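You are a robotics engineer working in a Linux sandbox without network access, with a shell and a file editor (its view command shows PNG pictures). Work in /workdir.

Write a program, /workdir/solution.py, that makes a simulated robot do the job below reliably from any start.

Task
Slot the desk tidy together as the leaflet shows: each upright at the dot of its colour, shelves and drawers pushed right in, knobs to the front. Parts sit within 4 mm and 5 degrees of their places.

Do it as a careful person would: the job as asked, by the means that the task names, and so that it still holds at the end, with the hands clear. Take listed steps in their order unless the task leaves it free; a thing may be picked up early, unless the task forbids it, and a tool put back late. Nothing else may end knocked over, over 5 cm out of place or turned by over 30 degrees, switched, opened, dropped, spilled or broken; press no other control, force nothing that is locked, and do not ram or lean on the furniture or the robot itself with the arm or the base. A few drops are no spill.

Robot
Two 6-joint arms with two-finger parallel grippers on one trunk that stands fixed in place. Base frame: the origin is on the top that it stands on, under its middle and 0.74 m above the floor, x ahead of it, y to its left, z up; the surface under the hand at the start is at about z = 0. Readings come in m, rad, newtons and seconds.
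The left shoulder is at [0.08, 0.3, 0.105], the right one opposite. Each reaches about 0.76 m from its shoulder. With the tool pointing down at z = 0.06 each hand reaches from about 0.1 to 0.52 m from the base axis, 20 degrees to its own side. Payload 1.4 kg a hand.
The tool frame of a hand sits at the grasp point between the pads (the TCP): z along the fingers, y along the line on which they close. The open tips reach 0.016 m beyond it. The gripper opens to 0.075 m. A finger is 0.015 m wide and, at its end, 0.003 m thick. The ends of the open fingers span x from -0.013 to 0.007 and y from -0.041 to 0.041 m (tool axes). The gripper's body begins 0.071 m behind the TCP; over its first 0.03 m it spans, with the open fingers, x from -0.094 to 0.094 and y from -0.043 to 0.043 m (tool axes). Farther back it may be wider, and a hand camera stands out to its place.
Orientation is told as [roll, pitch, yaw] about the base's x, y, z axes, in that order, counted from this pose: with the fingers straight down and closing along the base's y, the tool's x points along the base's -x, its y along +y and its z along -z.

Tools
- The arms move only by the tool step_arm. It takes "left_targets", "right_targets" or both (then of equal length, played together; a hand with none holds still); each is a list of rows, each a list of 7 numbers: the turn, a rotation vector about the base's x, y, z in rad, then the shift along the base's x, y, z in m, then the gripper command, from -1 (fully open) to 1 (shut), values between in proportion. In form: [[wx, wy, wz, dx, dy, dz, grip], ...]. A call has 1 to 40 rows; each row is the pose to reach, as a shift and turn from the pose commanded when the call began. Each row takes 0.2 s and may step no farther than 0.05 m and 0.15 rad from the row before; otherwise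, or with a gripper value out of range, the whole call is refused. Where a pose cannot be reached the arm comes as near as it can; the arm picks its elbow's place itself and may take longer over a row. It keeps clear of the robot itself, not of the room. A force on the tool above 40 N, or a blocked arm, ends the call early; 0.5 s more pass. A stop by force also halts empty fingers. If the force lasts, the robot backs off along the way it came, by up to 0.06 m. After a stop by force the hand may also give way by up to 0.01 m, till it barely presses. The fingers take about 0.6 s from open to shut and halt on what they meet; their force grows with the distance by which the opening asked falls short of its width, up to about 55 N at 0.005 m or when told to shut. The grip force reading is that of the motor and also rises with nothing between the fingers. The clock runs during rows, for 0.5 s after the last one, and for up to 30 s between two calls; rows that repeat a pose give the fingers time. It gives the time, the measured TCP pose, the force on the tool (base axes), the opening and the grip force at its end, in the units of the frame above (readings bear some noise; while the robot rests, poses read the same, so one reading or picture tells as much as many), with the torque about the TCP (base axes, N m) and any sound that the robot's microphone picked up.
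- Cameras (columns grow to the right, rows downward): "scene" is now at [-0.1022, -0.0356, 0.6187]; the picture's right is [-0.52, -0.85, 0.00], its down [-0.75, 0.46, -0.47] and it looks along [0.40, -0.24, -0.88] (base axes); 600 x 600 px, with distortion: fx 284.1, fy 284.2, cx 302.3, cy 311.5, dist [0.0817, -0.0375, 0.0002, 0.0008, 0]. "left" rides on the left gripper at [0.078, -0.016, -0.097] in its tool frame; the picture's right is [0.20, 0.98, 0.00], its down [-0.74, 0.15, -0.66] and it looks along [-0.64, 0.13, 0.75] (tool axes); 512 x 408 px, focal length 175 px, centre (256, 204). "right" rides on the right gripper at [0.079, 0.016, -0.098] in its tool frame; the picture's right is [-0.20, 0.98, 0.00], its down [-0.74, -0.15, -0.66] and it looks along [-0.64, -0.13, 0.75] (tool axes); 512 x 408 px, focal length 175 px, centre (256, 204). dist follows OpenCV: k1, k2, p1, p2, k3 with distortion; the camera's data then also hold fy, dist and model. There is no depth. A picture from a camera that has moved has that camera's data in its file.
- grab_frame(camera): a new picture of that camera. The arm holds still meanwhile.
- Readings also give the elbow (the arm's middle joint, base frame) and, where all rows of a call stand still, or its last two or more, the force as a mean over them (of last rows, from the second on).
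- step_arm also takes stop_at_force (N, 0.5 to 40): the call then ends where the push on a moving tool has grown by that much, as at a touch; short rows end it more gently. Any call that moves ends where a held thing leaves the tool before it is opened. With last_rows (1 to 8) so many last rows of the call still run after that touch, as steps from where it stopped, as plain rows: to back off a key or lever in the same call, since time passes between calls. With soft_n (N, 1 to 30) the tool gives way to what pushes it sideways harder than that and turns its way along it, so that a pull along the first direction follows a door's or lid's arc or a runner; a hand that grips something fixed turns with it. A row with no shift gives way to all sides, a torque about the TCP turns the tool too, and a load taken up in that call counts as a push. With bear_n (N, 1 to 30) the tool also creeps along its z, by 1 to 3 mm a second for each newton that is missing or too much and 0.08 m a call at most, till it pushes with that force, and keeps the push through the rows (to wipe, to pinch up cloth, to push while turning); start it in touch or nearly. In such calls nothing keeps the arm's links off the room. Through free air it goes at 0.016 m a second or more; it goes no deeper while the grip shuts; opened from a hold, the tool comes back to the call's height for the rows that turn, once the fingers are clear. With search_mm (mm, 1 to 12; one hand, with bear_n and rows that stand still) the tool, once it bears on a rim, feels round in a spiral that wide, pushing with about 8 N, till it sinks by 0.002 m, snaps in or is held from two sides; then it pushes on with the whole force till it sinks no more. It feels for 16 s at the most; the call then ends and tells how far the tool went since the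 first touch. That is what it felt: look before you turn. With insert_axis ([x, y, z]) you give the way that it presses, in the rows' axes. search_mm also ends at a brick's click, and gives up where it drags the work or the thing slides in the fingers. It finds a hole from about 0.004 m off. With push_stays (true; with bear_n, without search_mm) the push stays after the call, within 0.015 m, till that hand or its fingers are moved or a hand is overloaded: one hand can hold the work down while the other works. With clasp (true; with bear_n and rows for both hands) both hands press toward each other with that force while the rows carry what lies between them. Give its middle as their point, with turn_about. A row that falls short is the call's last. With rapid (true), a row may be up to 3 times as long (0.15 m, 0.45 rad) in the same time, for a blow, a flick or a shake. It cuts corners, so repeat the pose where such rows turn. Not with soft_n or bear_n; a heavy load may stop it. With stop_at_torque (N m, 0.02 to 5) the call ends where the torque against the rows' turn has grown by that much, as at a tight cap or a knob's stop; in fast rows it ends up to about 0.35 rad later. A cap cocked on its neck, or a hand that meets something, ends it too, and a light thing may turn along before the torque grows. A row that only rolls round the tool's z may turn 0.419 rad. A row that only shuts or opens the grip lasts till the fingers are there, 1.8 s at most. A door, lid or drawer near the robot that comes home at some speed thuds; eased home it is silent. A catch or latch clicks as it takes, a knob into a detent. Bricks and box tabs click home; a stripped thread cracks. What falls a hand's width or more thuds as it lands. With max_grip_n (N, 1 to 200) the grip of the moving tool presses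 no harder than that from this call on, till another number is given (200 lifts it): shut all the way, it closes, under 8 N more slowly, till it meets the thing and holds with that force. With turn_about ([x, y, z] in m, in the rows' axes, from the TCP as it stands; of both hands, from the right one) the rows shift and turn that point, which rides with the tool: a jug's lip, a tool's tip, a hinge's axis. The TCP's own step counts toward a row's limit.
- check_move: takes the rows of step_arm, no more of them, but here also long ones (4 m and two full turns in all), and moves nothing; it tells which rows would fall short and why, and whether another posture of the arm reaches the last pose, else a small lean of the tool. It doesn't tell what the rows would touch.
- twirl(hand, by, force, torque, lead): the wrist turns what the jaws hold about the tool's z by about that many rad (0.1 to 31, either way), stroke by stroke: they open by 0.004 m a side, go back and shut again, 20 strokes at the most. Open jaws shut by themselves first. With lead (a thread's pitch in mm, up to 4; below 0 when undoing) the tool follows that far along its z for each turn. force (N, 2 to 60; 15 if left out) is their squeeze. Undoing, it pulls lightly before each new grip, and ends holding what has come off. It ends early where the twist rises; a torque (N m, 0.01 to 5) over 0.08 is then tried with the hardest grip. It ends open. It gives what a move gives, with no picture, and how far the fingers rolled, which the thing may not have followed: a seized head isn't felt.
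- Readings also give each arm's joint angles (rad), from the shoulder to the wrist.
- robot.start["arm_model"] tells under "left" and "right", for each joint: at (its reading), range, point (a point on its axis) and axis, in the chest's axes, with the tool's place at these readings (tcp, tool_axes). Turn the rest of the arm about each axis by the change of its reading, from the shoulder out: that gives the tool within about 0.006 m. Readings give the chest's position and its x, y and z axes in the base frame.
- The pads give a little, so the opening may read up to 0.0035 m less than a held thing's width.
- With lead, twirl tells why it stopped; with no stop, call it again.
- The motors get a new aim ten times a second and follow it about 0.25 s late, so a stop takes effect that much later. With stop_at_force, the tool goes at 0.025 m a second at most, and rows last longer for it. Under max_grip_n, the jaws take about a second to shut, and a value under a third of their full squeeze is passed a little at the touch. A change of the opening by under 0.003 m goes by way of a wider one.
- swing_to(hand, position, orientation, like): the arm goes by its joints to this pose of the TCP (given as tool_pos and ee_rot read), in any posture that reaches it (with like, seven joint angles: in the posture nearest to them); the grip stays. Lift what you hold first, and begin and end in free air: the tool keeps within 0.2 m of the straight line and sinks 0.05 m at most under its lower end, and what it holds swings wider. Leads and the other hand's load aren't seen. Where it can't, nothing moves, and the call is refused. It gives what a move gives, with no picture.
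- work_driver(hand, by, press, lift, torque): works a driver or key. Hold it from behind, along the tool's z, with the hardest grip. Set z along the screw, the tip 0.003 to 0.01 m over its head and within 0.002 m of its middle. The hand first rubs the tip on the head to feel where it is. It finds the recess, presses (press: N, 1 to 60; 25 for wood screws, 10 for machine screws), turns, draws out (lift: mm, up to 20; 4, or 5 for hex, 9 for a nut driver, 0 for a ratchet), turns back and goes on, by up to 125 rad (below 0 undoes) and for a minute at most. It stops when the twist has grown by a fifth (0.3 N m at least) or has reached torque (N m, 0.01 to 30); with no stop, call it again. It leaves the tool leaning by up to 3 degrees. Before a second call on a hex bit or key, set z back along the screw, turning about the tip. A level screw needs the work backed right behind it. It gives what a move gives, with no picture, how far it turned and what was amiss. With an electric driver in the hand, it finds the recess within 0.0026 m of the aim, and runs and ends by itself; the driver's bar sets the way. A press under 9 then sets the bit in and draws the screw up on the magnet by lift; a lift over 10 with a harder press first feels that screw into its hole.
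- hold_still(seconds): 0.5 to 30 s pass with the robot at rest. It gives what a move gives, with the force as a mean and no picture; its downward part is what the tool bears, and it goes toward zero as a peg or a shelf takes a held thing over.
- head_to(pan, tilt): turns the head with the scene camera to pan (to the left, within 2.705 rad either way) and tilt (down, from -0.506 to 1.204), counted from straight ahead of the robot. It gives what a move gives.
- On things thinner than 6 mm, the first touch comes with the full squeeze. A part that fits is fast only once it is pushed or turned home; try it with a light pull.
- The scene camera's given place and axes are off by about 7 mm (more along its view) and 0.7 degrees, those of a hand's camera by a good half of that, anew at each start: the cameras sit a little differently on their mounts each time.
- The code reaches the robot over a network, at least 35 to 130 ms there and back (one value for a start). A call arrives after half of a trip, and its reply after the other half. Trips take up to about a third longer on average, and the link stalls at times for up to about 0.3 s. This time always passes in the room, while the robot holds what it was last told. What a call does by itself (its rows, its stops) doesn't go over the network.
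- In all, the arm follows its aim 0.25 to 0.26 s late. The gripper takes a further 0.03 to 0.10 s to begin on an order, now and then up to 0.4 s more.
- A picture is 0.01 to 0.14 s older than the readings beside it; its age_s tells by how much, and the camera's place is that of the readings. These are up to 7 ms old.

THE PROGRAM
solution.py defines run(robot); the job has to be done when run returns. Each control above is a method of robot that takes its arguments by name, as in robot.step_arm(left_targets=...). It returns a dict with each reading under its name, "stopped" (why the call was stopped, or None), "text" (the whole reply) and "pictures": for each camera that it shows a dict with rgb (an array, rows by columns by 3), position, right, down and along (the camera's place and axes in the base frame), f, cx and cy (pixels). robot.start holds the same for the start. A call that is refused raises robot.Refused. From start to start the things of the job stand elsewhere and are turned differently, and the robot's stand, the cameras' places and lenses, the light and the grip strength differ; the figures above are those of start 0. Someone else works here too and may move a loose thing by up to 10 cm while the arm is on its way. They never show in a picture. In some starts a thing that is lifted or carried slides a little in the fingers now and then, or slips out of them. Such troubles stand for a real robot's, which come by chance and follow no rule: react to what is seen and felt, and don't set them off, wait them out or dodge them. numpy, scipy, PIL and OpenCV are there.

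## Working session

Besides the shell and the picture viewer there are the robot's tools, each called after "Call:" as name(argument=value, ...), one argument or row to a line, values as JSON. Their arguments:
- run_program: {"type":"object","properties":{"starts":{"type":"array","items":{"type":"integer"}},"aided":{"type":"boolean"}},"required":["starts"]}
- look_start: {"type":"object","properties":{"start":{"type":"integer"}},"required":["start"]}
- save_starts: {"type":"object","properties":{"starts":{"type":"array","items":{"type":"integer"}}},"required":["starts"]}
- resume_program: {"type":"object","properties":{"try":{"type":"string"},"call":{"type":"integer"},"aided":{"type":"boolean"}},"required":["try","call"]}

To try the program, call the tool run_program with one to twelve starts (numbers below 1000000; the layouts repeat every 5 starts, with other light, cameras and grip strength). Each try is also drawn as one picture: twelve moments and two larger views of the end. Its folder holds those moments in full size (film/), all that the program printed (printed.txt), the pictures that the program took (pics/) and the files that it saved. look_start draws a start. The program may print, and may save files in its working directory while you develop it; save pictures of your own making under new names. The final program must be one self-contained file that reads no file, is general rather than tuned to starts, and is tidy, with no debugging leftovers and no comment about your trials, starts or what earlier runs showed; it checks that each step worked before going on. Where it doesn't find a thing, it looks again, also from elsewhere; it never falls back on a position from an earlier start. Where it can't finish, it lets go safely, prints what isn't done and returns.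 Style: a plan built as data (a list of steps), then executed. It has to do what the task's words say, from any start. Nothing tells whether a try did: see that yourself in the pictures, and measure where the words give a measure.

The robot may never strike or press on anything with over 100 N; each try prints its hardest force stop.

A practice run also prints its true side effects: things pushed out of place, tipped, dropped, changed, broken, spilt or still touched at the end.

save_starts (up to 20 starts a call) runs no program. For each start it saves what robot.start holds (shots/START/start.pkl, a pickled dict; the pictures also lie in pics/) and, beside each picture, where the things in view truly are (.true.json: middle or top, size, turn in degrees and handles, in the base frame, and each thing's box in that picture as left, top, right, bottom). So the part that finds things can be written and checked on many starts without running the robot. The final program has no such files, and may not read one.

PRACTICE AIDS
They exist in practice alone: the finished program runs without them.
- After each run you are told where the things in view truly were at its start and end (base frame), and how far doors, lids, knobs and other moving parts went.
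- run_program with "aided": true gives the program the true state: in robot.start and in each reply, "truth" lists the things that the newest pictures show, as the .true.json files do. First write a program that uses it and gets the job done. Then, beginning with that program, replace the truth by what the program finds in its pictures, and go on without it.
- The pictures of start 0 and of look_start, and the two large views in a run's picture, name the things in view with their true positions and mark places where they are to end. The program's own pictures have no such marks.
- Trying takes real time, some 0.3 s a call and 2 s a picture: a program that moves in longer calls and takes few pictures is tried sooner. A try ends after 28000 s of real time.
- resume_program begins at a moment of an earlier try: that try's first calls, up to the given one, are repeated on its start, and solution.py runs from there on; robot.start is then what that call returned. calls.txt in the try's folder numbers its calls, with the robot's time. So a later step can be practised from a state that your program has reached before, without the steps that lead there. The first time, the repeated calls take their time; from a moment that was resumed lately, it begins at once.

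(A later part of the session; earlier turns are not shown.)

```bash
cd /workdir; cat src/h_bench.py src/i_survey.py src/j_kinds.py
```

```text
# ---------------------------------------------------------------- what is known of the table

PARKED = np.array([-0.4, -1.0, 1.9, 0.67, 1.57, 0.0])
SHELVES = ("shelf 1", "shelf 2", "shelf 3")
STANDING = ("base", "long holder", "short holder", "shelf rest", "pink drawer", "mint drawer", "purple drawer")
SURE, LIKELY = 0.72, 0.44


def grip_pose(point, facing, lean):
    """A tool pose at a point (mm): camera facing that way round z, fingers leaning the same way (degrees)."""
    return at(*point) @ spin(z=facing * DEG) @ spin(y=-lean * DEG) @ frame(TOOL_DOWN)


def hand_room(arm, poses):
    """For many tool poses: the joints' leeway, or less where the hand comes near the trunk or the arm's column."""
    joints = arm.link.joints(poses)
    told, places = arm.told.unfold(np.nan_to_num(joints))
    points = np.stack([places[..., 2, :], places[..., 3, :], (told @ arm.mount)[..., :3, 3], told[..., :3, 3]], axis=-2)
    trunk = np.hypot(points[..., 0] + 0.22 * np.maximum(points[..., 2] - 0.04, 0), points[..., 1]) - 0.04
    gaps = np.minimum(trunk, COLUMN.distance(points - arm.told.foot)) - (LINK_RADIUS, LINK_RADIUS, CAMERA_RADIUS, 0.03)
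    return np.minimum(leeway(joints), 4 * gaps.min(-1))


def unpacked_kit():
    """All things by name, the parts sitting in their holders."""
    shapes = {"base": base_shape(), "back board": board_shape(), "panda rail": rail_shape(),
              "lemon panel": panel_shape(), "shelf rest": rest_shape(),
              "long holder": Shape([block(-125, 125, -55, 55, 0, 20, "pine")]),
              "short holder": Shape([block(-80, 80, -50, 50, 0, 20, "pine")])}
    for colour, grooves in zip(SLOT_X, ((0, 1), (1, "panel"), ("panel", 2), (2, 0))):
        shapes[colour + " upright"] = upright_shape(colour, *grooves)
    shapes.update({name: shelf_shape() for name in SHELVES})
    shapes.update({paint + " drawer": drawer_shape(paint) for paint in ("pink", "mint", "purple")})
    things = {name: Thing(name, shape) for name, shape in shapes.items()}
    for name, seat in (("lemon panel", at(0, -36, 5)), ("panda rail", at(0, 0, 5)), ("back board", at(0, 36, 0))):
        things[name].put(things["long holder"], seat)
    for colour, x in zip(SLOT_X, (-57, -19, 19, 57)):
        things[colour + " upright"].put(things["short holder"], at(x))
    for name, x in zip(SHELVES, (-88, 0, 88)):
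        things[name].put(things["shelf rest"], at(x, 0, 14))
    return things


class Doubt:
    """The joint uncertainty (mm, degrees) of the arms' offsets, the scene camera's seat and the things' places."""

    def __init__(self, spreads):
        ends = np.cumsum([len(values) for values in spreads.values()])
        self.span = {owner: np.arange(end - len(spreads[owner]), end) for owner, end in zip(spreads, ends)}
        self.matrix = np.diag(np.concatenate(list(spreads.values())) ** 2.0)

    def widen(self, owner, spreads):
        self.matrix[self.span[owner], self.span[owner]] += np.square(spreads)

    def rows(self, eye, thing):
        """How each error would move a thing in the picture of a camera, as twists."""
        rows = np.zeros((6, len(self.matrix)))
        rows[:, self.span[eye]], rows[:, self.span[thing]] = -eye.twists, thing.twists
        return rows

    def tilt(self, eye):
        """By how many degrees a camera may be turned from its pose."""
        turns = eye.twists[3:] / DEG
        return np.sqrt(np.trace(turns @ self.matrix[np.ix_(self.span[eye], self.span[eye])] @ turns.T) / 3)

    def explains(self, eye, thing, twist, noise):
        rows = self.rows(eye, thing)
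        return twist @ np.linalg.solve(rows @ self.matrix @ rows.T + noise, twist) < 20

    def learn(self, eye, thing, twist, noise):
        """Shares out a seen misplacement among its likely causes; a surprising one means that the thing moved."""
        rows = self.rows(eye, thing)
        for spread in (0, 3, 10, 60):
            self.widen(thing, (spread, spread, spread / 2))
            if self.explains(eye, thing, twist, noise):
                break
        else:
            rows[:, self.span[eye]] = 0
        expected = rows @ self.matrix @ rows.T + noise
        debug("  learn", thing.name, spread, round(twist @ np.linalg.solve(expected, twist), 1))
        gain = np.linalg.solve(expected, rows @ self.matrix).T
        self.matrix = self.matrix - gain @ expected @ gain.T
        for owner, span in self.span.items():
            owner.correct(gain[span] @ twist)


class Bench:
    """The arms, the things, and the looking and travelling that every step needs.

    hold is the hold on the part that is being carried, if any; fitted tells which part each step has put in.
    """

    def __init__(self, robot):
        self.robot = robot
        self.arms = [Arm(robot, hand) for hand in HANDS]
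        self.things = unpacked_kit()
        self.base, self.hold, self.fitted = self.things["base"], None, {}
        self.head = Head(robot, self.arms)
        self.doubt = Doubt({self.head: (6, 6, 9, 0.7, 0.7, 0.7),
                            **{arm: (0.7, 0.7, 1, 3, 2.3, 3.3, 2, 2, 2) for arm in self.arms},
                            **{thing: (0, 0, 0) for thing in self.things.values()}})

    def known(self):
        return [thing for thing in self.things.values() if thing.root.seat is not None]

    def standing(self):
        return [thing for thing in self.known() if thing.carrier is None]

    def carried(self, carrier):
        return [thing for thing in self.things.values() if thing.carrier is carrier]

    def loose(self, names):
        """Those of some parts that are not in the tidy yet."""
        return [self.things[name] for name in names if self.things[name].carrier is not self.base]

    def group(self, root, pose):
        """The bodies of a thing and of what sits in it, if it stood at a pose."""
        return [(root.shape, pose)] + [(thing.shape, pose @ thing.seat) for thing in self.carried(root)]

    def strangers(self, root):
        return [thing.body for thing in self.known() if thing.root is not root]

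    def other(self, arm):
        return self.arms[1 - self.arms.index(arm)]

    def obstacles(self, but=()):
        return FIXTURES + [thing.obstacle for thing in self.known() if thing not in but]

    # ------------------------------------------------------------ travelling

    def travel(self, arm, joints):
        load = self.carried(arm)
        sweep = Sweep(arm, self.obstacles(load) + self.other(arm).hulls(), max(arm.opening, arm.width),
                      [(thing.shape, thing.seat) for thing in load])
        for margin, rounds in ((0.025, 24), (0.016, 50), (0.009, 120)):
            corners = Route(sweep, arm.joints, joints, margin).corners(rounds)
            if corners is not None:
                break
        else:
            raise Trouble(f"there is no free way for the {arm.hand} arm")
        debug("travel", arm.hand, margin, len(corners), round(norm(np.diff(corners, axis=0) * JOINT_LEVER).sum(), 2), joints)
        path = []
        for first, last in zip(corners, corners[1:]):
            count = 4 + int(norm((last - first) * JOINT_LEVER) / 0.026)
            path += list(first + np.sin(np.linspace(0, np.pi / 2, count + 1)[1:, None]) ** 2 * (last - first))
        arm.move(path)

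    def park(self, arm):
        if np.abs(arm.joints - PARKED).max() > 0.15:
            self.travel(arm, PARKED)

    def stand_back(self):
        for arm in self.arms:
            self.park(arm)

    def reach(self, arm, pose):
        """Takes a hand to a pose, or one leaned a little from it, with the other arm out of the way."""
        self.park(self.other(arm))
        self.travel(arm, arm.solve(arm.link.eased(pose)))

    # ------------------------------------------------------------ looking

    def stand(self, thing, pose, spread):
        """Takes a thing to stand at a pose, give or take some millimetres."""
        thing.put(None, pose)
        self.doubt.widen(thing, (spread, spread, spread / 2))

    def locate(self, view, root, area, tilt):
        """The likeliest pose of a thing in an area of the table, and the share of its outline that is found there."""
        others, found = self.strangers(root), [(0.0, 0.0, np.eye(4))]
        hidden = view.blind | view.covered([apply(pose, shape.hull.corners) for shape, pose in others], 0)
        for colour, place in likely_places(view, self.group(root, np.eye(4)), hidden, area, 4):
            pixels_per_mm = MM * view.focal[0] / norm(view.pose[:3, 3] - apply(place, root.shape.middle))
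            fit = Fit(view, self.group(root, place), freedom(place, (4 + tilt, 4 + tilt, 4 * tilt), (tilt, tilt, 5)), others,
                      round(4 + (8 + 3 * tilt) * pixels_per_mm))
            if colour > 0.12 and fit.count > 30:
                found.append((fit.quality + colour, fit.quality, fit.motion @ place))
            debug("   candidate", round(colour, 2), round(fit.quality, 2), fit.count, tw(place), tw(fit.motion @ place))
        _, quality, pose = max(found, key=lambda entry: entry[0])
        debug("locate", root.name, round(quality, 2), tw(pose))
        return pose, quality

    def find(self, eye, view, root, anywhere=False, play=1):
        """Finds a standing thing in a camera's picture and learns from that; gives the share of its outline seen.

        play is how much the camera may be bent away from its pose, counted from that of a hand in free air.
        """
        noise = eye.give @ eye.give.T * play ** 2

        def aligned():
            view.pose = eye.camera
            rows, loose = self.doubt.rows(eye, root), freedom(root.place, (3, 3, 0), (0, 0, 1.2))
            spread = rows @ self.doubt.matrix @ rows.T + noise + loose @ loose.T
            fit = Fit(view, self.group(root, root.place), np.linalg.cholesky(spread), self.strangers(root),
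                      6 if eye is self.head else 16)
            debug("find", getattr(eye, "hand", "head"), root.name, round(fit.quality, 2), fit.count, tw(inverse(root.place) @ fit.motion @ root.place))
            keep("find", view, self.group(root, root.place), self.strangers(root), fit)
            return fit

        fit = None if root.place is None else aligned()
        if fit is None or fit.quality < 0.6:
            area = TABLE if fit is None or anywhere else root.place[:2, 3] + [[-0.13], [0.13]]
            pose, quality = self.locate(view, root, area, max(self.doubt.tilt(eye), 0.7))
            if quality > max(LIKELY, fit.quality + 0.08 if fit else 0):
                debug("PLACED", root.name, tw(pose), tw(root.place) if fit else "")
                if fit is None or not self.doubt.explains(eye, root, unscrew(pose @ inverse(root.place)), 25 * noise):
                    self.stand(root, pose, 60)
                self.doubt.learn(eye, root, unscrew(pose @ inverse(root.place)), 25 * noise)
                fit = aligned()
        if fit is None or fit.quality < LIKELY:
            return 0.0
        seen = inverse(view.pose) @ fit.motion @ root.place
        self.doubt.widen(root, (0.3, 0.3, 0.1))
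        self.doubt.widen(eye, 0.01 if eye is self.head else 0.08)
        self.doubt.learn(eye, root, unscrew(fit.motion), (fit.doubt + noise) * (SURE / fit.quality) ** 4)
        view.pose = eye.camera
        root.seat = root.place if eye is self.head else view.pose @ seen
        debug("  offsets", eye.link.offsets / DEG if eye is not self.head else tw(eye.fix), "place", tw(root.place)[[0, 1, 5]], "seen", tw(inverse(root.place) @ root.seat))
        return fit.quality

    def glance(self, anywhere=False):
        """Looks over the whole table for things that are no longer where they were."""
        view = self.head.look()
        for root in self.standing():
            self.find(self.head, view, root, anywhere)

    def sight(self, arm, root, play=1):
        """Finds a standing thing in a new picture of a hand's camera, and gives that picture or None."""
        view = arm.look()
        return view if self.find(arm, view, root, play=play) else None

    def refit(self, view, part, *spreads):
        """Corrects a part's seat by a picture, trying wider (mm, degrees) spreads as needed; tells if it was found."""
        others, fits = [thing.body for thing in self.known() if thing is not part], []
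        pixels_per_mm = MM * view.focal[0] / norm(view.pose[:3, 3] - apply(part.pose, part.shape.middle))
        for shifts, turns in spreads:
            reach = round(3 + 2 * pixels_per_mm * (np.max(shifts) + np.max(turns)))
            fits.append(Fit(view, [part.body], freedom(part.pose, shifts, turns), others, reach))
            debug("  refit", part.name, round(fits[-1].quality, 2), fits[-1].count, tw(inverse(part.pose) @ fits[-1].motion @ part.pose))
            keep("refit", view, [part.body], others, fits[-1])
            if fits[-1].quality > SURE:
                break
        fit = fits[int(np.argmax([fit.quality - 0.04 * rank for rank, fit in enumerate(fits)]))]
        if fit.quality > 0.35:
            part.seat = part.seat @ inverse(part.pose) @ fit.motion @ part.pose
        return fit.quality > 0.35

    def viewpoints(self, point, size=0.0, facing=None, best_lean=15):
        """Hands and free poses, the best first, from which a thing of some size at a point can be seen."""
        options = []
        for arm, swing, lean, far in product(self.arms, range(-40, 41, 20), range(-15, 61, 15), (0.07, 0.11, 0.17)):
            outward = (point - arm.link.foot)[:2]
            ahead = np.arctan2(outward[1], outward[0]) if facing is None else facing
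            pose = grip_pose(point / MM, ahead / DEG + swing, lean) @ shift(-0.2 * size, 0, -far)
            room = hand_room(arm, pose)
            if room > 0.05 and not self.carried(arm):
                cost = 0.003 * abs(lean - best_lean) + 0.002 * abs(swing) + 0.6 * abs(far - 0.1) + 0.3 * norm(outward)
                options.append((cost - min(room, 0.15), arm, pose))
        given = []
        for _, arm, pose in sorted(options, key=lambda option: option[0]):
            if all(apart(pose, earlier) > 0.08 for earlier in given) and \
                    Sweep(arm, self.obstacles(), arm.width).gaps(arm.solve([pose])).min() > 0.025:
                given.append(pose)
                yield arm, pose

    def inspect(self, root, accept=lambda view: True):
        """Looks at a standing thing from close by, from several sides if need be."""
        height = max(apply(pose, shape.hull.corners)[:, 2].max() for shape, pose in self.group(root, np.eye(4)))
        for _ in range(2):
            for arm, pose in islice(self.viewpoints(apply(root.pose, 0.7 * height * Z), height), 3):
                self.reach(arm, pose)
                view = self.sight(arm, root)
                if view and accept(view):
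                    return
            self.stand_back()
            self.glance(anywhere=True)
        raise Trouble(f"the {root.name} cannot be made out")


# ---------------------------------------------------------------- the first look round

def clear_the_view(bench):
    for arm in bench.arms:
        arm.find_fingers(View(bench.robot.start["pictures"][arm.hand]))
        arm.glide(arm.link.eased(shift(z=0.09) @ arm.pose), 0.015)
        arm.glide(arm.link.eased(shift(z=0.03) @ arm.pose, 0.3), 0.02)
    bench.stand_back()


def views_of_the_table(bench):
    """Pictures from the head: as it stands, with each arm swung aside, and turned; then from the hands."""
    head, (pan, tilt) = bench.head, bench.robot.start["head pan, tilt"]
    yield head, head.look()
    for arm in sorted(bench.arms, key=lambda arm: -arm.link.side * pan):
        bench.travel(arm, PARKED + (1.2, 0, 0, 0, 0, 0))
        yield head, head.look()
        bench.park(arm)
    for swing in (0.6, -0.6, 0):
        bench.robot.head_to(pan=pan + swing, tilt=tilt)
        yield head, head.look()
    for y in (0, 0.3, 0.6, -0.3, -0.6):
        for arm, pose in islice(bench.viewpoints(np.array([0.3, y, 0.14]), 0.2), 1):
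            bench.reach(arm, pose)
            yield arm, arm.look()


def sort_uprights(bench, view):
    """Reads the colour on top of each upright in the holder; tells whether all four are plain."""
    uprights = [bench.things[colour + " upright"] for colour in SLOT_X]
    seats, mark = [upright.seat for upright in uprights], grid((-1.5, 0, 1.5), (5, 9, 13), [148]) * MM
    votes = np.array([view.likeness_at(apply(upright.pose, mark), view.blind).mean(0) for upright in uprights])
    votes = votes[:, [PAINT_INDEX[colour] for colour in SLOT_X]]
    order = max(permutations(range(4)), key=lambda order: votes[order, range(4)].sum())
    debug("colours", order, votes[order, range(4)], votes.sum())
    for upright, place in zip(uprights, order):
        upright.seat = seats[place]
    return np.sort(votes[order, range(4)])[1] > 0.15


def survey(bench, step):
    clear_the_view(bench)
    roots = [bench.things[name] for name in STANDING]
    for eye, view in views_of_the_table(bench):
        for root in roots:
            if root.place is None:
                bench.find(eye, view, root)
        missing = [root.name for root in roots if root.place is None]
        if not missing:
            break
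    else:
        raise Trouble("not found: " + ", ".join(missing))
    bench.inspect(bench.things["short holder"], partial(sort_uprights, bench))
    bench.inspect(bench.base)


# ---------------------------------------------------------------- how each kind of part is held and fitted

@dataclass(frozen=True, eq=False)
class Kind:
    """Lengths are in mm and angles in degrees; poses and points are in the part's own frame.

    end is the middle of the end that goes in first, with x across the part's thickness, y along the end and
    z the way in. half is that end's half size, and depth the way from the slot's mouth to home.
    """

    grips: list
    opening: float
    thickness: float
    lift: float
    end: np.ndarray = None
    half: tuple = (0, 0)
    depth: float = 0
    least_hold: float = 0
    run_up: float = 6
    stand_off: float = 0
    corners: tuple = ((1, 1), (-1, -1), (1, -1), (-1, 1))
    tilt: tuple = (6, 0)
    inset: tuple = (3, 0)
    backing: float = 0
    weigh: float = 0
    touch: tuple = (1.5, 1.5)
    force: float = 1.5
    wiggle: float = 0.7
    push_at: tuple = None
    spare_grips: tuple = ()
    table_rise: float = 0

    @property
    def slides_level(self):
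        return abs(self.end[2, 2]) < 0.5


def end_frame(point, across, way):
    return at(*point) @ frame(np.c_[across, cross(way, across), way])


def plate_grips(*rows):
    """Grips from above on a plate that faces y, looking along it either way: (offset, height, lean)."""
    return [grip_pose((side * x, 0, z), 90 - 90 * side, lean) for x, z, lean in rows for side in (1, -1)]


def tip_grips(y, z, leans):
    """Grips across x, looking along y, told by where the fingertips come."""
    return [grip_pose((0, y, z), 90, lean) @ at(z=-16) for lean in leans]


BASE = Kind([grip_pose((0, -3, 24), facing, lean) for lean in (0, 12, 22, 30, -15) for facing in (90, -90)], 69, 64, 25)
BOARD = Kind(plate_grips(*[(-10, 92, lean) for lean in (12, 0, 25)], *[(-10, 108, lean) for lean in (38, -12, 50)],
                         (-50, 92, 12), (-50, 108, 38)), 24, 6, 26,
             end_frame((0, 0, 6), Y, -Z), (3, 80), 14, 14, tilt=(7, 3), inset=(3, 4), push_at=(0, 0, 124))
UPRIGHT = Kind([grip_pose((0, y, z), facing, lean) for y, z, facing, lean in (
    (-8, 122, 90, 12), (-8, 124, 90, 0), (-12, 118, 90, 25), (-15, 115, 90, 37), (-20, 110, 90, 50), (-25, 105, 90, 62),
    (8, 126, -90, 0), (8, 126, -90, 15), (8, 126, -90, 30))], 24, 9, 26,
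    end_frame((0, -3, 6), X, -Z), (4.5, 33), 14, 14, stand_off=25, corners=((1, 1), (-1, 1)), tilt=(7, 7), inset=(3, 0), backing=6, wiggle=1.2, push_at=(0, 9, 148))
RAIL = Kind(plate_grips((0, 48, 15), (0, 48, 0), (-10, 42, 15), (0, 48, 30), (0, 48, 45), (0, 50, 55), (-60, 32, 30), (-60, 32, 45)), 24, 6, 26,
            end_frame((0, 0, 14), Y, -Z), (3, 100), 14, 12, run_up=20, tilt=(8, 0), wiggle=0.5, push_at=(0, 0, 66))
PANEL = Kind(plate_grips((0, 56, 28), (-10, 58, 15), (-15, 45, 15), (-15, 45, 30), (-22, 68, 0), (0, 56, 45), (-20, 34, 15)), 22, 6, 26,
             end_frame((0, 0, 0), Y, -Z), (3, 35), 103, 25, run_up=8, corners=((1, 1),), tilt=(1.5, 0), inset=(2, 0), touch=(-1, 0), push_at=(0, 0, 62))
SHELF = Kind(tip_grips(-39, -5, (25, 15, 35, 5, 45)), 72, 57, 22, end_frame((0, 45, 3), -Z, Y), (3, 28.5), 90, 22,
             corners=((1, 1), (-1, 1)), tilt=(7, 0), touch=(3, 1), force=1, wiggle=1.2, push_at=(0, -45, 3), spare_grips=tip_grips(38, -5, (0, -15, 15, -30)), table_rise=7)
DRAWER = Kind(tip_grips(-32, 8, (25, 35, 15, 45, 5)), 68, 49, 22, end_frame((0, 44, 17.5), X, Y), (24.5, 17.5), 89, 34,
              corners=((1, 1), (-1, 1)), tilt=(5, 5), inset=(2, 5), weigh=1.5, touch=(3, 0.3), force=1, push_at=(0, -56, 18),
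              spare_grips=tip_grips(0, 8, (0, 20, -20, 40)))


@dataclass(frozen=True, eq=False)
class Step:
    """One line of the plan: an action, and for a part: which ones would do, their kind and the home in the base."""

    title: str
    action: object
    parts: tuple = ()
    kind: Kind = None
    home: np.ndarray = None

    @cached_property
    def mouth(self):
        """Where the part's leading end enters, in the base's frame."""
        return self.home @ self.kind.end @ at(z=-self.kind.depth)

    def seat(self, depth, corner=(0, 0)):
        """The part's pose in the base at some depth, tilted so that a corner leads."""
        tilt = np.multiply(self.kind.tilt, corner) * DEG
        return self.mouth @ at(z=depth) @ spin(tilt[1], -tilt[0]) @ inverse(self.kind.end)

    def depth_of(self, seat):
        """How far in the middle of the leading end is, for a pose of the part in the base."""
        return (inverse(self.mouth) @ seat @ self.kind.end)[2, 3] / MM
```

```bash
cd /workdir; cat src/k_choose.py src/l_handle.py
```

```text
# ---------------------------------------------------------------- choosing hands, grips and places

AMPLE, ENOUGH, SCANT = 0.02, 0.0, -0.04
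FARTHEST = 0.45


@dataclass(eq=False)
class Hold:
    """A hand and its grip on a part, and how deep the part can be held in its slot.

    Once the part is taken, origin is the carrier and seat that it came from, and first_seat its pose in the hand.
    """

    arm: Arm
    part: Thing
    kind: Kind
    grip: np.ndarray
    depth: float = 0
    origin: tuple = None
    first_seat: np.ndarray = None

    @property
    def is_firm(self):
        return abs(self.arm.opening / MM - self.kind.thickness + 0.7) < 2.5


def built_before(bench, step):
    """What stands in the base when a step comes up, in the base's frame."""
    earlier = [(bench.things[done.parts[0]].shape.hull, done.home) for done in FITTINGS[:FITTINGS.index(step)]]
    return [(bench.base.shape.hull, np.eye(4)), *earlier]


@cache
def held_depths(bench, step):
    """For each grip: how far the part can go in before the fingers, opened a little, would meet the tidy."""
    kind, depths = step.kind, np.r_[0:step.kind.depth:2, step.kind.depth]
    skin, found = gripper_skin(kind.thickness + 8), []
    for grip in kind.grips:
        gaps = gaps_to(built_before(bench, step), np.array([apply(step.seat(depth) @ grip, skin) for depth in depths])).min(0)
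        found.append(np.r_[-1, depths][np.argmin(np.r_[gaps, 0] > 2.5 * MM)])
    return found


def standing_poses(pose, kind):
    """The part's poses that the hand has to reach exactly to take it up or put it down."""
    return np.stack([pose, at(z=kind.lift / 2) @ pose], axis=-3)


def fitting_poses(step, depth):
    """The part's seats that the hand has to reach: tilted before the mouth, and as deep as it is held."""
    return np.array([step.seat(-step.kind.run_up, step.kind.corners[0]), step.seat(0), step.seat(depth)])


def room_at(arm, grip, poses):
    return hand_room(arm, poses @ grip).min(-1)


def is_clear(bench, hold, poses, margin, but=()):
    """Whether the open hand stays off everything else at some poses of the part."""
    sweep = Sweep(hold.arm, bench.obstacles([hold.part, *but]), hold.kind.opening * MM)
    return sweep.gaps(hold.arm.link.joints(poses @ hold.grip)).min() > margin


def takings(bench, part, kind, grips, but=()):
    """The room that each hand has with each grip to take a part from where it stands; -1 where it cannot."""
    poses, rooms = standing_poses(part.pose, kind), np.full((2, len(grips)), -1.0)
    for (a, arm), (g, grip) in product(enumerate(bench.arms), enumerate(grips)):
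        room = room_at(arm, grip, poses)
        if room > SCANT and is_clear(bench, Hold(arm, part, kind, grip), poses, MM, but):
            rooms[a, g] = room
    return rooms


def fittings(bench, step, bases):
    """The room that each hand has with each grip to fit a part, for some poses of the base."""
    kind = step.kind
    return np.array([[room_at(arm, grip, bases[:, None] @ fitting_poses(step, depth)) - (depth < kind.least_hold)
                      for grip, depth in zip(kind.grips, held_depths(bench, step))] for arm in bench.arms])


def merit(taking, fitting):
    """How good each hand and grip is (first two axes): its least room, counted less for later grips."""
    rank = np.arange(fitting.shape[1])[:, None] / fitting.shape[1]
    room = np.minimum(np.minimum(taking[..., None], fitting) + 0.02, 0.25)
    return np.minimum(room, room * (1 - 0.3 * rank))


def best_hold(bench, step, parts, least, anywhere=False):
    """The best way to take one of some parts from where it stands (or from anywhere) into its place."""
    kind, options = step.kind, []
    fitting = fittings(bench, step, bench.base.pose[None])
    for part in parts:
        taking = np.ones(fitting.shape[:2]) if anywhere else takings(bench, part, kind, kind.grips)
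        options += [(score, Hold(bench.arms[a], part, kind, kind.grips[g], held_depths(bench, step)[g]))
                    for (a, g, _), score in np.ndenumerate(merit(taking, fitting)) if score > least]
    for score, hold in sorted(options, key=lambda option: -option[0]):
        if is_clear(bench, hold, bench.base.pose @ fitting_poses(step, hold.depth)[:2], 4 * MM):
            debug("hold", step.title, hold.part.name, hold.arm.hand, [g is hold.grip for g in kind.grips].index(True), hold.depth, round(score, 2))
            return hold
    return None


def table_poses(rows):
    """Poses on the table for rows of x, y and heading."""
    poses = np.tile(np.eye(4), (len(rows), 1, 1))
    poses[:, :3, :3], poses[:, :2, 3] = about(2, rows[:, 2]), rows[:, :2]
    return poses


def gaps_round(bench, poses, points, but):
    """How far some points of a thing would stay from all else and from the table's back, for each of some poses."""
    placed = points @ poses[:, :3, :3].transpose(0, 2, 1) + poses[:, None, :3, 3]
    return np.minimum(gaps_to(bench.obstacles(but), placed).min(0), FARTHEST + 0.01 - placed[..., 0].max(1))


WORKING_AREA = Hull(np.r_[grid((-111, 111), (-58, 58), (0, 20)), grid((-105, 105), [-150], (25, 60))] * MM)


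def stopovers(bench, part, kind):
    """Free places, as (carrier, seat), where a part can be put down and taken up anew."""
    if kind is SHELF:
        places = [(bench.things["shelf rest"], at(x, 0, 14)) for x in (-88, 0, 88)]
        places += [(bench.things[name], at(x, y, 20)) for name, y in (("long holder", -33), ("short holder", -28))
                   for x in (-45, 0, 45)]
        return [(carrier, seat) for carrier, seat in places
                if gaps_round(bench, (carrier.pose @ seat)[None], part.shape.hull.dots(0.01), [part, carrier])[0] > 0.015]
    if kind is DRAWER:
        poses = table_poses(grid(np.arange(0.15, 0.42, 0.02), np.arange(-0.6, 0.6, 0.02), np.arange(-135, -44, 22.5) * DEG))
        poses = poses[gaps_round(bench, poses, part.shape.hull.dots(0.02), [part]) > 0.025]
        return [(None, pose) for pose in poses[WORKING_AREA.distance(apply(inverse(bench.base.pose), poses[:, :3, 3])) > 0.07]]
    return []


def best_stopover(bench, step, parts, least):
    """A hold, a carrier and a seat by way of which one of some parts can get to its place."""
    kind, options = step.kind, []
    fitting = fittings(bench, step, bench.base.pose[None])
    for part in parts:
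        places = stopovers(bench, part, kind)
        if not places:
            continue
        grips = [at(z=kind.table_rise * (part.carrier is None)) @ grip for grip in (*kind.grips, *kind.spare_grips)]
        poses = np.array([seat if carrier is None else carrier.pose @ seat for carrier, seat in places])
        there = np.array([[room_at(arm, grip, standing_poses(poses, kind)) for grip in grips] for arm in bench.arms])
        onward = np.minimum(there[:, :len(kind.grips)] - 0.02, fitting + 0.02).max((0, 1))
        score = np.minimum(np.minimum(takings(bench, part, kind, grips)[..., None] + 0.02, there), onward).clip(max=0.25)
        score = np.minimum(score, score * (1 - 0.5 * norm(poses[:, :3, 3] - part.pose[:3, 3])))
        options += [(score[a, g, p], Hold(bench.arms[a], part, kind, grips[g]), places[p], poses[p])
                    for a, g, p in np.argwhere(score > least)]
    for score, hold, place, pose in sorted(options, key=lambda option: -option[0])[:60]:
        with supposing(bench):
            hold.part.put(*place)
            if is_clear(bench, hold, standing_poses(pose, kind), MM) and best_hold(bench, step, [hold.part], least):
                debug("stopover", hold.part.name, hold.arm.hand, round(score, 2), tw(pose))
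                return hold, place
    return None


def best_move(bench, step, least):
    """The next move for a step: a hold, and the place of a stopover or None if the part can go straight in."""
    parts = bench.loose(step.parts)
    hold = best_hold(bench, step, parts, least)
    return (hold, None) if hold else best_stopover(bench, step, parts, least)


@contextmanager
def supposing(bench):
    """Lets things be moved in thought only."""
    before = [(thing, dict(vars(thing))) for thing in bench.things.values()]
    try:
        yield
    finally:
        for thing, state in before:
            vars(thing).update(state)


def fingertip_pushes(bench, step, part, depth, least):
    """Hands and tool poses (in the part's frame) with which the shut fingertips can push it from a depth to home."""
    kind, way, options = step.kind, step.kind.end[:3, 2], []
    seats = np.array([step.seat(depth - 12), step.seat((depth + kind.depth) / 2), step.seat(kind.depth + 1)])
    for facing, lean, roll in product(range(0, 360, 30), range(0, 61, 10), (0, 45, -45, 90, -90)):
        tool = grip_pose(kind.push_at - 5 * Z * kind.slides_level, facing, lean) @ spin(z=roll * DEG) @ at(z=-16)
        tip = apply(tool, grid((-6, 6), (-3, 3), [16]) * MM)
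        tool = shift(*way * (np.dot(kind.push_at, way) * MM - (tip @ way).max())) @ tool
        for arm in bench.arms:
            room = room_at(arm, tool, bench.base.pose @ seats)
            if room > least + 0.04:
                options.append((min(room, 0.2) + 0.15 * tool[:3, 2] @ way - 0.0004 * abs(roll), arm, tool))
    for score, arm, tool in sorted(options, key=lambda option: -option[0]):
        shank = gripper_skin(0)[gripper_skin(0)[:, 2] < 0]
        if part.shape.hull.distance(apply(tool, shank)).min() > -MM and \
                Sweep(arm, bench.obstacles([part]), 0).gaps(arm.link.joints(bench.base.pose @ seats @ tool)).min() > 2 * MM:
            debug("push", arm.hand, round(score, 2), tool[:3, 2], tool[:3, 0])
            yield arm, tool


def rehearse(bench, pose, least):
    """Whether all parts could be fitted with the base at a pose, the hands having some least room."""
    with supposing(bench):
        bench.base.put(None, pose)
        for step in FITTINGS:
            hold, stopover = best_move(bench, step, least) or (None, None)
            if stopover:
                hold = best_hold(bench, step, [hold.part], least, anywhere=True)
            if hold is None:
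                debug("rehearsal fails", step.title, tw(pose))
                return False
            hold.part.put(bench.base, step.home)
            if hold.depth < step.kind.depth and not any(fingertip_pushes(bench, step, hold.part, hold.depth, least)):
                debug("rehearsal fails to push", step.title, tw(pose))
                return False
    return True


def step_scores(bench, poses):
    """For each step and each of some poses of the base: roughly how much room the hands would have."""
    scores, gone = [], [bench.base]
    for step in FITTINGS:
        kind, fitting, parts = step.kind, fittings(bench, step, poses), bench.loose(step.parts)
        taking = np.array([takings(bench, part, kind, [*kind.grips, *kind.spare_grips], gone) for part in parts])
        score = merit(taking[..., :len(kind.grips)].max(0), fitting).max((0, 1))
        if kind.spare_grips:
            share = np.where(taking.max(2).min(0) > 0, 0.6, 0.35)
            score = np.maximum(score, (share[:, None] * fitting.max(1).clip(max=0.3)).max(0) - 0.02)
        scores.append(score)
        gone += parts
    return np.array(scores)


def base_poses(bench, points, margin):
    """Poses between the arms' stands, or near its present one, at which some points of the base stay free."""
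    y = bench.base.pose[1, 3]
    poses = table_poses(grid(np.arange(0.22, 0.4, 0.015), np.arange(min(y, -0.15) - 0.1, max(y, 0.15) + 0.1, 0.015),
                             np.arange(-150, -22, 7.5) * DEG))
    gaps = gaps_round(bench, poses, points, [bench.base])
    return poses[gaps > margin], gaps[gaps > margin]


def carries(bench, poses):
    """For each of some poses: the best hold for carrying the base there, and how good that is."""
    putting = np.array([[room_at(arm, grip, standing_poses(poses, BASE)) for grip in BASE.grips] for arm in bench.arms])
    merits = merit(takings(bench, bench.base, BASE, BASE.grips), putting).reshape(2 * len(BASE.grips), len(poses))
    holds = [Hold(arm, bench.base, BASE, grip) for arm in bench.arms for grip in BASE.grips]
    return [holds[index] for index in merits.argmax(0)], merits.max(0)


def best_base_pose(bench):
    """A free pose for the base at which the hands have most room for all steps."""
    poses, gaps = base_poses(bench, WORKING_AREA.dots(0.02), 0.01)
    scores = step_scores(bench, poses)
    total = scores.min(0) + 0.3 * scores.mean(0) + np.minimum(gaps, 0.03) - 0.03 * (carries(bench, poses)[1] < 0.03)
    total -= 0.15 * np.array([apart(bench.base.pose, pose) for pose in poses])
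    best = []
    for index in np.argsort(-total)[:600]:
        if len(best) < 10 and total[index] > -0.1 and all(apart(poses[index], poses[other]) > 0.03 for other in best):
            best.append(index)
    for least, index in product((AMPLE, ENOUGH), best):
        debug("base pose", tw(poses[index]), round(total[index], 3), round(gaps[index], 3), scores[:, index])
        if rehearse(bench, poses[index], least):
            return poses[index]
    raise Trouble("there is no place for the base at which the hands reach all parts")


def best_carry(bench, goal):
    """A hold on the base and the pose to carry it to: a goal, or else a free one on the way there."""
    poses = np.r_[goal[None], base_poses(bench, bench.base.shape.hull.dots(0.02), 0.02)[0]]
    holds, merits = carries(bench, poses)
    index = np.argmin([apart(pose, goal) for pose in poses] + (merits < 0.03) + 9 * (merits < 0))
    debug("carry", holds[index].arm.hand, round(merits[index], 2), tw(poses[index]))
    if merits[index] < 0:
        raise Trouble("no hand can carry the base")
    return holds[index], poses[index]

# ---------------------------------------------------------------- taking up and putting down

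SEATED = ((1, 1, 0.3), (0.7, 0.7, 0.7)), ((4, 4, 1), (2, 2, 3))


def over(hold, clearance):
    """The tool's pose straight over its grip, with the fingertips some mm above the part."""
    rise = hold.part.shape.bounds[1, 2] - hold.grip[2, 3] + (16 + clearance) * MM
    return hold.arm.link.eased(shift(z=rise) @ hold.part.pose @ hold.grip)


def check_grip(hold):
    if not hold.is_firm:
        debug("grip", hold.arm.opening)
        raise Trouble(f"the {hold.part.name} is not between the fingers")


def refit_held(bench, hold, view):
    """Learns from a picture whether a part has slid down or swung round in the fingers; tells if it was found."""
    arm, part, fits = hold.arm, hold.part, []
    near_finger = [0, 1, 2] if arm.hand == "left" else [3, 4, 5]
    view.blind = view.covered(apply(arm.pose, gripper_lumps(arm.opening)[near_finger + [6, 7]]), 1)
    others = [thing.body for thing in bench.known() if thing is not part]
    taken, closing = arm.pose @ hold.first_seat, arm.pose[:3, 1]
    pads = frame(np.c_[cross(closing, taken[:3, 2]), closing, taken[:3, 2]], apply(arm.pose, 8 * MM * Z))
    for start, shifts, turns, reach in ((part.pose, (0.6, 0.4, 0.6), (0.5, 0.4, 0.5), 4),
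                                        (taken @ at(z=-3), (2, 0.4, 5), (0.5, 3, 0.5), 24),
                                        (taken @ at(z=-5), (3, 0.5, 9), (0.7, 10, 0.7), 44)):
        fit = Fit(view, [(part.shape, start)], freedom(pads, shifts, turns), others, reach, HeldOutline)
        fits.append((fit.quality - 0.02 * len(fits) ** 2, fit.motion @ start))
        debug("  held", part.name, round(fit.quality, 2), fit.count, tw(inverse(pads) @ fits[-1][1] @ inverse(taken) @ pads))
        keep("held", view, [(part.shape, start)], others, fit)
        if len(fits) > 1 and max(quality for quality, _ in fits) > 0.62:
            break
    quality, pose = max(fits, key=lambda entry: entry[0])
    if quality > 0.35:
        part.seat = inverse(arm.pose) @ pose
    return quality > 0.35


def close_in(bench, hold):
    """Brings the open hand over a part; tells False if that is no longer where the hold was chosen for."""
    arm, part, root, expected = hold.arm, hold.part, hold.part.root, hold.part.pose
    arm.set_fingers(hold.kind.opening * MM)
    bench.reach(arm, over(hold, 35))
    if not bench.sight(arm, root):
        bench.inspect(root)
        return False
    if apart(expected, part.pose) > 0.025:
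        return False
    arm.glide(over(hold, 8))
    view = bench.sight(arm, root)
    if not view or apart(expected, part.pose) > 0.03:
        return False
    if part is not root and not bench.refit(view, part, *SEATED):
        raise Trouble(f"the {part.name} is not in the {root.name}")
    arm.settle(over(hold, 6), tolerance=1.3 * MM)
    return True


def pick(bench, hold):
    """Takes a part up; tells False, with nothing touched, if it has been moved meanwhile."""
    arm, part, root = hold.arm, hold.part, hold.part.root
    if not close_in(bench, hold):
        return False
    arm.glide(part.pose @ hold.grip, 0.005)
    arm.set_fingers(0)
    astray = pose_twist(inverse(arm.pose) @ part.pose @ hold.grip)
    debug("gripped", part.name, tw(twist_pose(astray)), arm.opening)
    hold.origin, hold.first_seat = (part.carrier, part.seat), twist_pose(astray * (1, 0, 1, 0, 1, 0)) @ inverse(hold.grip)
    part.put(arm, hold.first_seat)
    bench.hold = hold
    check_grip(hold)
    lifted = at(z=hold.kind.lift) @ arm.pose
    arm.glide(between(arm.pose, lifted, 0.6), 0.004)
    arm.settle(arm.link.eased(lifted, 0), tolerance=4 * MM)
    bench.doubt.widen(root, (1, 1, 0.3))
    check_grip(hold)
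    if not refit_held(bench, hold, arm.look()):
        raise Trouble(f"the {part.name} does not show in the hand")
    return True


def release(bench, carrier, seat):
    """Opens the fingers round the held part, which now sits in a carrier or on the table, and lifts them clear."""
    hold, bench.hold = bench.hold, None
    arm, part = hold.arm, hold.part
    arm.relax()
    if carrier is None:
        bench.stand(part, seat, 4)
    else:
        part.put(carrier, seat)
    arm.set_fingers(min(hold.kind.thickness + 10, hold.kind.opening) * MM)
    top = apply(part.pose, part.shape.hull.corners)[:, 2].max()
    arm.glide(arm.link.eased(shift(z=max(top + 26 * MM - arm.pose[2, 3], 0)) @ arm.pose), 0.006)


def set_down(bench, carrier, seat):
    """Puts the held part down in a carrier or on the table, feeling round a little if it stays up."""
    hold = bench.hold
    arm, part = hold.arm, hold.part

    def tool(x=0, y=0, z=0):
        return at(x, y, z) @ (seat if carrier is None else carrier.pose @ seat) @ inverse(part.seat)

    bench.reach(arm, tool(z=hold.kind.lift))
    check_grip(hold)
    view = arm.look()
    if carrier is not None:
        bench.find(arm, view, carrier)
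    refit_held(bench, hold, view)
    for x, y in ((0, 0), (1, 1), (-1, -1), (1, -1), (-1, 1)):
        arm.settle(arm.link.eased(tool(x, y, hold.kind.lift - 5)), tolerance=2 * MM)
        arm.glide(tool(x, y, -4), 0.003)
        if (arm.pose - tool())[2, 3] < 9 * MM:
            break
    release(bench, carrier, seat)
    bench.sight(arm, part.root)


def place_base(bench, step):
    """Carries the base to where the hands have room for all steps."""
    for _ in range(4):
        goal = best_base_pose(bench)
        hold, pose = best_carry(bench, goal)
        if pick(bench, hold):
            set_down(bench, None, pose)
            if apart(pose, goal) < 0.02 and rehearse(bench, bench.base.pose, SCANT / 2):
                return
    raise Trouble("the base cannot be brought within reach")


def fetch(bench, step):
    """Takes up a part for a step, by way of another place if no hand can take it straight to the tidy."""
    for _ in range(8):
        hold, stopover = best_move(bench, step, ENOUGH) or best_move(bench, step, SCANT) or (None, None)
        if hold is None:
            raise Trouble(f"no hand can bring the {step.parts[0]} to its place")
        if pick(bench, hold):
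            if stopover is None:
                return
            set_down(bench, *stopover)
    raise Trouble(f"the {step.parts[0]} cannot be taken up")
```

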